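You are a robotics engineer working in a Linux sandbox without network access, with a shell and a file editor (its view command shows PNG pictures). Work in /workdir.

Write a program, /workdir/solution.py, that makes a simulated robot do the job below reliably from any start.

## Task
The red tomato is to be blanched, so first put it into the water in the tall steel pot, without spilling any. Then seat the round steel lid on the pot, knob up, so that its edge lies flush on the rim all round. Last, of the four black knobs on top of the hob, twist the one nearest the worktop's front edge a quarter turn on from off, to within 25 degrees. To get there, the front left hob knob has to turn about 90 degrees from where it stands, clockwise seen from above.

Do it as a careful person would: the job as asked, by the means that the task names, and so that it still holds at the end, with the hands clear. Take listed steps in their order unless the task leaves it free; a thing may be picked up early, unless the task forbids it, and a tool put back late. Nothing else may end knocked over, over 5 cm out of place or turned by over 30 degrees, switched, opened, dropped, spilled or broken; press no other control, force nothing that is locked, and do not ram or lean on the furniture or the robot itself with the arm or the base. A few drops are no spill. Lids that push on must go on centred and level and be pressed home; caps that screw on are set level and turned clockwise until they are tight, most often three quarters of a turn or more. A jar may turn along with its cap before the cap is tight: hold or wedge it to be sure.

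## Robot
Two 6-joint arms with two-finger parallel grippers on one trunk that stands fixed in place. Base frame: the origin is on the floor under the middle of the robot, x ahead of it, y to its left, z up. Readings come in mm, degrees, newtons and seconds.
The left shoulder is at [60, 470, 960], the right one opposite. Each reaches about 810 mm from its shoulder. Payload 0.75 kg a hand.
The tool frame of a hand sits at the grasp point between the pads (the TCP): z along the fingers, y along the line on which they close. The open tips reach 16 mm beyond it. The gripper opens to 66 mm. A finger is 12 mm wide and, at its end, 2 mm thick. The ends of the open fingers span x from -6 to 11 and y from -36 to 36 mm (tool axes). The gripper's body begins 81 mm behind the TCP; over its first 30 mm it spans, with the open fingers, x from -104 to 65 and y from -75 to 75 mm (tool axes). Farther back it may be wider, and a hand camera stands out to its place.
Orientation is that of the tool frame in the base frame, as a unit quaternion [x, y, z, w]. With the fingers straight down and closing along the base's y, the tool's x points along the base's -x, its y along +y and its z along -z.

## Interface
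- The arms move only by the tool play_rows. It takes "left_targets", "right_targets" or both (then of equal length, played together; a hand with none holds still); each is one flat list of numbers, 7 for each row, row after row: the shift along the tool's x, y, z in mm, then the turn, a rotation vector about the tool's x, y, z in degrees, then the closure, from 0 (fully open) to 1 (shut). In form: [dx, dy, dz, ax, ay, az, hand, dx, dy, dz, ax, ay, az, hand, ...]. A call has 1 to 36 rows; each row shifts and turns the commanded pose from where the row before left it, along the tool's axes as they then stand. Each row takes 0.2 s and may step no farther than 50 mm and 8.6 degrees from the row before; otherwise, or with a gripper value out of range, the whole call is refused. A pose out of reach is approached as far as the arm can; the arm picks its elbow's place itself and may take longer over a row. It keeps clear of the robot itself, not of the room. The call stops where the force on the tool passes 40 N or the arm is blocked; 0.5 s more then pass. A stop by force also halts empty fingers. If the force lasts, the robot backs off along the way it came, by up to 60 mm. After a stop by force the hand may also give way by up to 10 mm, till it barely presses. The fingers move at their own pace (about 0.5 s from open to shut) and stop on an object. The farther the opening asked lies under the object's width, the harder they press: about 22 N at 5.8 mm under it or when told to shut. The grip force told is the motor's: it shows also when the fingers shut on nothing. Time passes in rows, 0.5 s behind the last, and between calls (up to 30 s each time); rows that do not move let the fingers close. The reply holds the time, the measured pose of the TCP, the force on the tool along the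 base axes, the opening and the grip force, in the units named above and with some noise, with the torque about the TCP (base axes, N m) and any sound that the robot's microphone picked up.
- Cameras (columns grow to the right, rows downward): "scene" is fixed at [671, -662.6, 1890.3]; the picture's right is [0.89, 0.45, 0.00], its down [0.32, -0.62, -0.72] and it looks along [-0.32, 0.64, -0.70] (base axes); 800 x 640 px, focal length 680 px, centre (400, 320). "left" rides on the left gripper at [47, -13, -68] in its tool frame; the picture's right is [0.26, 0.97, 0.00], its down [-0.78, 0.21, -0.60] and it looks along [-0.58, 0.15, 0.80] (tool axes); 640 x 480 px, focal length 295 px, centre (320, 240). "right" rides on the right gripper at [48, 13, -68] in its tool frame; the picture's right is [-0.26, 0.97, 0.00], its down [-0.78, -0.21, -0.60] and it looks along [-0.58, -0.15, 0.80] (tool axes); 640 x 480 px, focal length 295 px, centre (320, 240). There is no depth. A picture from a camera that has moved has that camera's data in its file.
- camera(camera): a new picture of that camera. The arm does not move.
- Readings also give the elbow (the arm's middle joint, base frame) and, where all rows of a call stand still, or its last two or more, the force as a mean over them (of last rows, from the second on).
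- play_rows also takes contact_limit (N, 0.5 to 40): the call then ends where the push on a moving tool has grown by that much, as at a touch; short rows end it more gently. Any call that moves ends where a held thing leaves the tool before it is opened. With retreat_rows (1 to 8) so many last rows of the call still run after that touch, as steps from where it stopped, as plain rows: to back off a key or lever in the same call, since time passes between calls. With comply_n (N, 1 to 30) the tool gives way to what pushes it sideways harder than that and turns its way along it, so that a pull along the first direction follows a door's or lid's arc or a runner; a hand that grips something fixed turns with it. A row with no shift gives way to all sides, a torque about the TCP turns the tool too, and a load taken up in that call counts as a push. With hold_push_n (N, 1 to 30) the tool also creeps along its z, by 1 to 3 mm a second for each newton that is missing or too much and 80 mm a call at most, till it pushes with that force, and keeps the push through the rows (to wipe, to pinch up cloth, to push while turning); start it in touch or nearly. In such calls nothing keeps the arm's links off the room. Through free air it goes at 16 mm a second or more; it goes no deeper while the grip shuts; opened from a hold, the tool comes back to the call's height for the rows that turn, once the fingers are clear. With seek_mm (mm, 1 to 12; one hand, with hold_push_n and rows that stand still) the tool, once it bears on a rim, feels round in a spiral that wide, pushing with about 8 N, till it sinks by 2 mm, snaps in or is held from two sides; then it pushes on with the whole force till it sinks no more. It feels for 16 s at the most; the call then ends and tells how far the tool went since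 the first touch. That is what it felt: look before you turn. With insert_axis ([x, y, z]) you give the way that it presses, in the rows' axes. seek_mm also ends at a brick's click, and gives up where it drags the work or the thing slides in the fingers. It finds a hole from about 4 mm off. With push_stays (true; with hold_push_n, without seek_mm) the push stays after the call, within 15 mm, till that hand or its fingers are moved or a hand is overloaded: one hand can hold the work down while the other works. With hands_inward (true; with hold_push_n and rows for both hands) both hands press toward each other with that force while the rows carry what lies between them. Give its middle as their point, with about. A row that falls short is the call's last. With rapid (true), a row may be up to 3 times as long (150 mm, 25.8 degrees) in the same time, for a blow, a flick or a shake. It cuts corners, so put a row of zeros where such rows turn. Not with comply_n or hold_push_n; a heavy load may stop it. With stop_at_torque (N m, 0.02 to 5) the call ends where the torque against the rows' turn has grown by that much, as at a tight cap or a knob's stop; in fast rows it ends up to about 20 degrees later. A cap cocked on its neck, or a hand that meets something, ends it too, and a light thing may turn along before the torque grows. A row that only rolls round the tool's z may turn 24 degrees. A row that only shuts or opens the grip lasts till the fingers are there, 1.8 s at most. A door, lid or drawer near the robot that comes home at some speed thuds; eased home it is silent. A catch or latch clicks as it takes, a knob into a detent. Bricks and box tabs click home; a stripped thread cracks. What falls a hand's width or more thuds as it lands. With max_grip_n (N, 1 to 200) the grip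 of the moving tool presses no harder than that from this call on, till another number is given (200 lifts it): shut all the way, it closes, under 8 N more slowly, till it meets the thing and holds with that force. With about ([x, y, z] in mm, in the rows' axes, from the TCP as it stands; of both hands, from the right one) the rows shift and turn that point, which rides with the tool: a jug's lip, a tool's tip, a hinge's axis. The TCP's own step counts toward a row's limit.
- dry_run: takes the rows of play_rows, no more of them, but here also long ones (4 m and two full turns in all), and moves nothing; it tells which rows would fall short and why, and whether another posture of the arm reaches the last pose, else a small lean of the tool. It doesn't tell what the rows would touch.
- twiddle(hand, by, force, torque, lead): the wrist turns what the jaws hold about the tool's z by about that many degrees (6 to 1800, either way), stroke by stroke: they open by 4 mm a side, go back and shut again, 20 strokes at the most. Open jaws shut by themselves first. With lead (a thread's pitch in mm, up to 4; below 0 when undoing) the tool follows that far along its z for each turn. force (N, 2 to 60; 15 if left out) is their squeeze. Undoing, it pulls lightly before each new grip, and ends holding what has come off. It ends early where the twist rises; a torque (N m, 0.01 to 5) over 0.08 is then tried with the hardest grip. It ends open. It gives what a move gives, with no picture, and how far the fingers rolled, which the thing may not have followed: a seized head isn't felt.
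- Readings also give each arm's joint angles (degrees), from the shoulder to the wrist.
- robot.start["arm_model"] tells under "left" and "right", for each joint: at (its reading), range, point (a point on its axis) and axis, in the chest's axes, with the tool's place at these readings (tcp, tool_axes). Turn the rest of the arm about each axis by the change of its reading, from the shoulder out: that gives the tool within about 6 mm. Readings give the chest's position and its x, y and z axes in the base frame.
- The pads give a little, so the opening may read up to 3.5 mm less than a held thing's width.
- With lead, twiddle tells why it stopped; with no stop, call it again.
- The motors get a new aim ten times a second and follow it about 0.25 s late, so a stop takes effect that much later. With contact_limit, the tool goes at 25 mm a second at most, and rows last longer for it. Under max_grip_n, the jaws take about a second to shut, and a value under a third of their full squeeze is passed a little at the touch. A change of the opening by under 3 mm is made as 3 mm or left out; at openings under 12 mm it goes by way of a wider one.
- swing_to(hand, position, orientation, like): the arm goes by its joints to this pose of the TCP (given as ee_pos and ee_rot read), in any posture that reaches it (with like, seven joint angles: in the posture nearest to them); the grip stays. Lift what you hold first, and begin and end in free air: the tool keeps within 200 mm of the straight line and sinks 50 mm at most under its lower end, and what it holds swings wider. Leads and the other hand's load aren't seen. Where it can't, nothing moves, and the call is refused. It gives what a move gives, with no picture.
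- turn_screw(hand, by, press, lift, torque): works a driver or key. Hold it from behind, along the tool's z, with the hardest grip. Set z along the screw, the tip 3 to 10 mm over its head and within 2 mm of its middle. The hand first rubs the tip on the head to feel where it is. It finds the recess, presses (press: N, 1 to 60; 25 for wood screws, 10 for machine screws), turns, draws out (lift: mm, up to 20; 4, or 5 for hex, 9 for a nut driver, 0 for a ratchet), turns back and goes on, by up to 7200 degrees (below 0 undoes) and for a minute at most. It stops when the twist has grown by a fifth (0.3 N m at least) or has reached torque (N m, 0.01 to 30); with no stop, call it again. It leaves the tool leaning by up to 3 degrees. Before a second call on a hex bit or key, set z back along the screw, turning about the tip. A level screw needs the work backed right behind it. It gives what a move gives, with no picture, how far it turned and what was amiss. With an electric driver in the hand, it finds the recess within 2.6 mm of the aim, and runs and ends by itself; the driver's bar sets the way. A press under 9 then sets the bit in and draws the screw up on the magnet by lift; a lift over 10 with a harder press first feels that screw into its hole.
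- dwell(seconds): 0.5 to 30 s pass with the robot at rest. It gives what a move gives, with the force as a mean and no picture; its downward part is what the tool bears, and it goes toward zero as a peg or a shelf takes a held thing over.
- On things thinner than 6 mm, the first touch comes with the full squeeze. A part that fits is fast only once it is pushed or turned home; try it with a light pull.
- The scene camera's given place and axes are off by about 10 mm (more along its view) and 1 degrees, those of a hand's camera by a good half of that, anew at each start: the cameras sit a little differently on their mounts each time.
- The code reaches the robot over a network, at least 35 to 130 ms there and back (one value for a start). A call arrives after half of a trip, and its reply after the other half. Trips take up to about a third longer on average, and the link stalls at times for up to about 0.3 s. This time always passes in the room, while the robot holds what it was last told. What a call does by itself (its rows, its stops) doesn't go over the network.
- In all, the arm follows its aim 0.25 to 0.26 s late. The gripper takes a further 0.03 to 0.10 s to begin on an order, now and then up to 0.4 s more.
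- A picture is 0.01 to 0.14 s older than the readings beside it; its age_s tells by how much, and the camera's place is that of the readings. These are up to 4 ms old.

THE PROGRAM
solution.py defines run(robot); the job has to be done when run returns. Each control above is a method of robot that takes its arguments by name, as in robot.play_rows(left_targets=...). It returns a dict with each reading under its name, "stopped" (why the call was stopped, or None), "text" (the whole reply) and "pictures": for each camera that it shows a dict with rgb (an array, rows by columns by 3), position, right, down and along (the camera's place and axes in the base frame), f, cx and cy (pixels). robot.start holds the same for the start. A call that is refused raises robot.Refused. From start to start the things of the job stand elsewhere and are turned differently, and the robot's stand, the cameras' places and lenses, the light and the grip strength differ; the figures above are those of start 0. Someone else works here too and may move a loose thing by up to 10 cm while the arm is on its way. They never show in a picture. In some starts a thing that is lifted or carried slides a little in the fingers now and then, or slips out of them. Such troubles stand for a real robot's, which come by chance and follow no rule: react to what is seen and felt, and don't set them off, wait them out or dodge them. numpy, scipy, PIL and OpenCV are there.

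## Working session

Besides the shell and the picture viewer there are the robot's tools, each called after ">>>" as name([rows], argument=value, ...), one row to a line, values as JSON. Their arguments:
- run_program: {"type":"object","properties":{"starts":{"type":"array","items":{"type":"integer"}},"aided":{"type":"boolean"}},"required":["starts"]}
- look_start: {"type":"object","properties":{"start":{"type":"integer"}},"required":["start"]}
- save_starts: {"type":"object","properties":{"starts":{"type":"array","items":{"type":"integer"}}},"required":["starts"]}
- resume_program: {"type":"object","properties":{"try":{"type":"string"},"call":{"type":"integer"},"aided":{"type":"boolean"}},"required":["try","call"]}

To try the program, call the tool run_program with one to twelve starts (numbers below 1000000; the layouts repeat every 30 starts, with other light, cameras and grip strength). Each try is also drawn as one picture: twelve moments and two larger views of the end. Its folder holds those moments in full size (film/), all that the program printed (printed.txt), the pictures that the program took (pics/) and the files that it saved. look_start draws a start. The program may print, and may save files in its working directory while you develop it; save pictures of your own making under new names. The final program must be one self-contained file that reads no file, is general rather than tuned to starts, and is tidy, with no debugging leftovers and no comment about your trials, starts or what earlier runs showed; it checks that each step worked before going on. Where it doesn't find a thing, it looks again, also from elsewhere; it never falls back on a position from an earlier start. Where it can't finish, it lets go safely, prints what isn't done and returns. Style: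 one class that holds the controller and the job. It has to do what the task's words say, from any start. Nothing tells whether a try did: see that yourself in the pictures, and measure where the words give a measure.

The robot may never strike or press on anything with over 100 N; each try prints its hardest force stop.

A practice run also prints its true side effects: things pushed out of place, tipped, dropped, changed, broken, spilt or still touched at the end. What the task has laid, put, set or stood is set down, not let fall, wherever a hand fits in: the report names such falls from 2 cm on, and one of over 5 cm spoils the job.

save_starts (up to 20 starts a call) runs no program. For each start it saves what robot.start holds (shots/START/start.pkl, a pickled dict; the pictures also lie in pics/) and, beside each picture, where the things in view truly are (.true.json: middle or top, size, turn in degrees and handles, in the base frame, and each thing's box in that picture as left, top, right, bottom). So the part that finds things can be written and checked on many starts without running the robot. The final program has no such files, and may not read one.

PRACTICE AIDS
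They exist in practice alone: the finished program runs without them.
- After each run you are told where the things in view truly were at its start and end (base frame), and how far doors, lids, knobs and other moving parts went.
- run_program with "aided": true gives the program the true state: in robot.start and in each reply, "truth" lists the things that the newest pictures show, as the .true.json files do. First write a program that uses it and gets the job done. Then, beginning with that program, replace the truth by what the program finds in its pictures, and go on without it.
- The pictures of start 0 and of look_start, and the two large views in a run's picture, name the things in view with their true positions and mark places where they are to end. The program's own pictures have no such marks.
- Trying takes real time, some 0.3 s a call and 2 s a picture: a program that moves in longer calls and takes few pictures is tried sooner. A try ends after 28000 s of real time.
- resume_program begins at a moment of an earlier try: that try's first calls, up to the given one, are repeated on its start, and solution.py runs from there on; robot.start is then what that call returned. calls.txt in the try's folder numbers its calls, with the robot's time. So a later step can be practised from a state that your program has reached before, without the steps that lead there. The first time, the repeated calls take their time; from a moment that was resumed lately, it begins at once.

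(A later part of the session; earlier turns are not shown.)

View /workdir/dev/a.png

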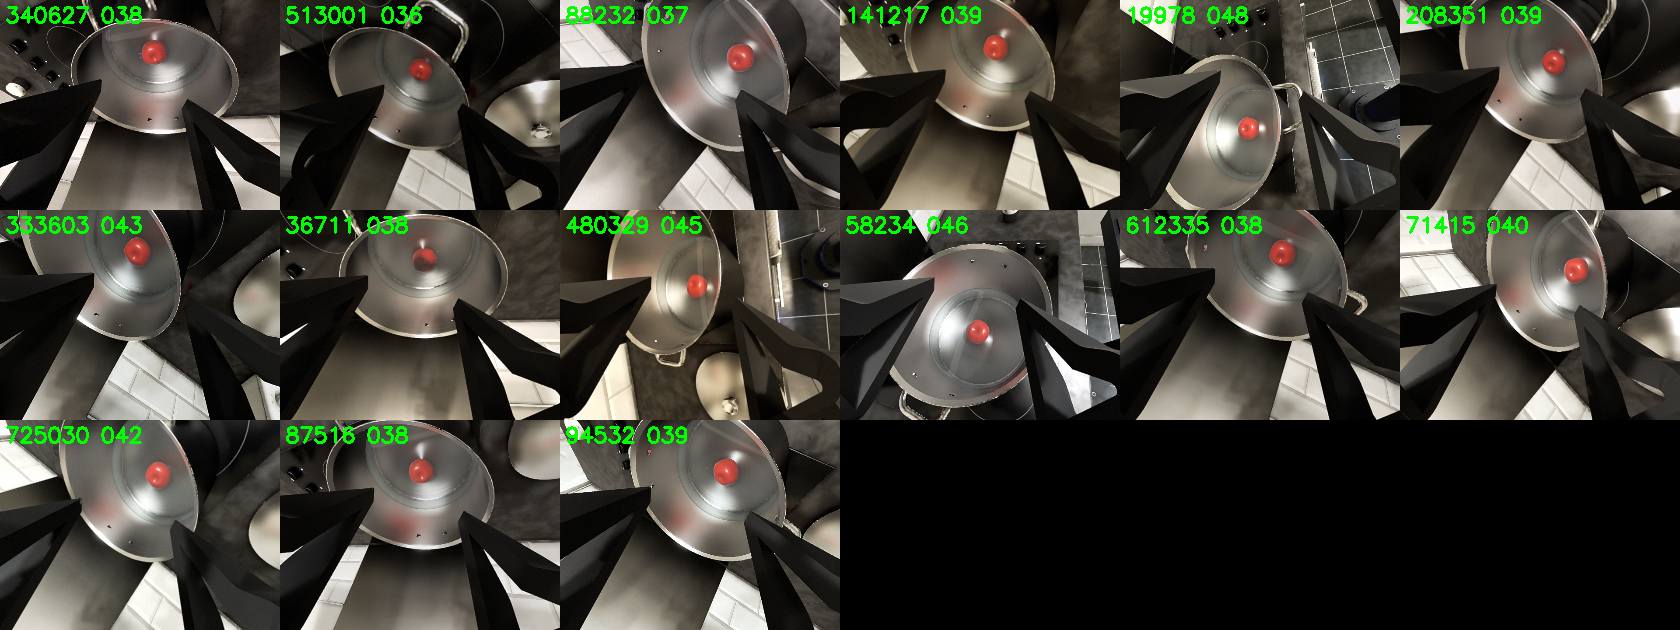

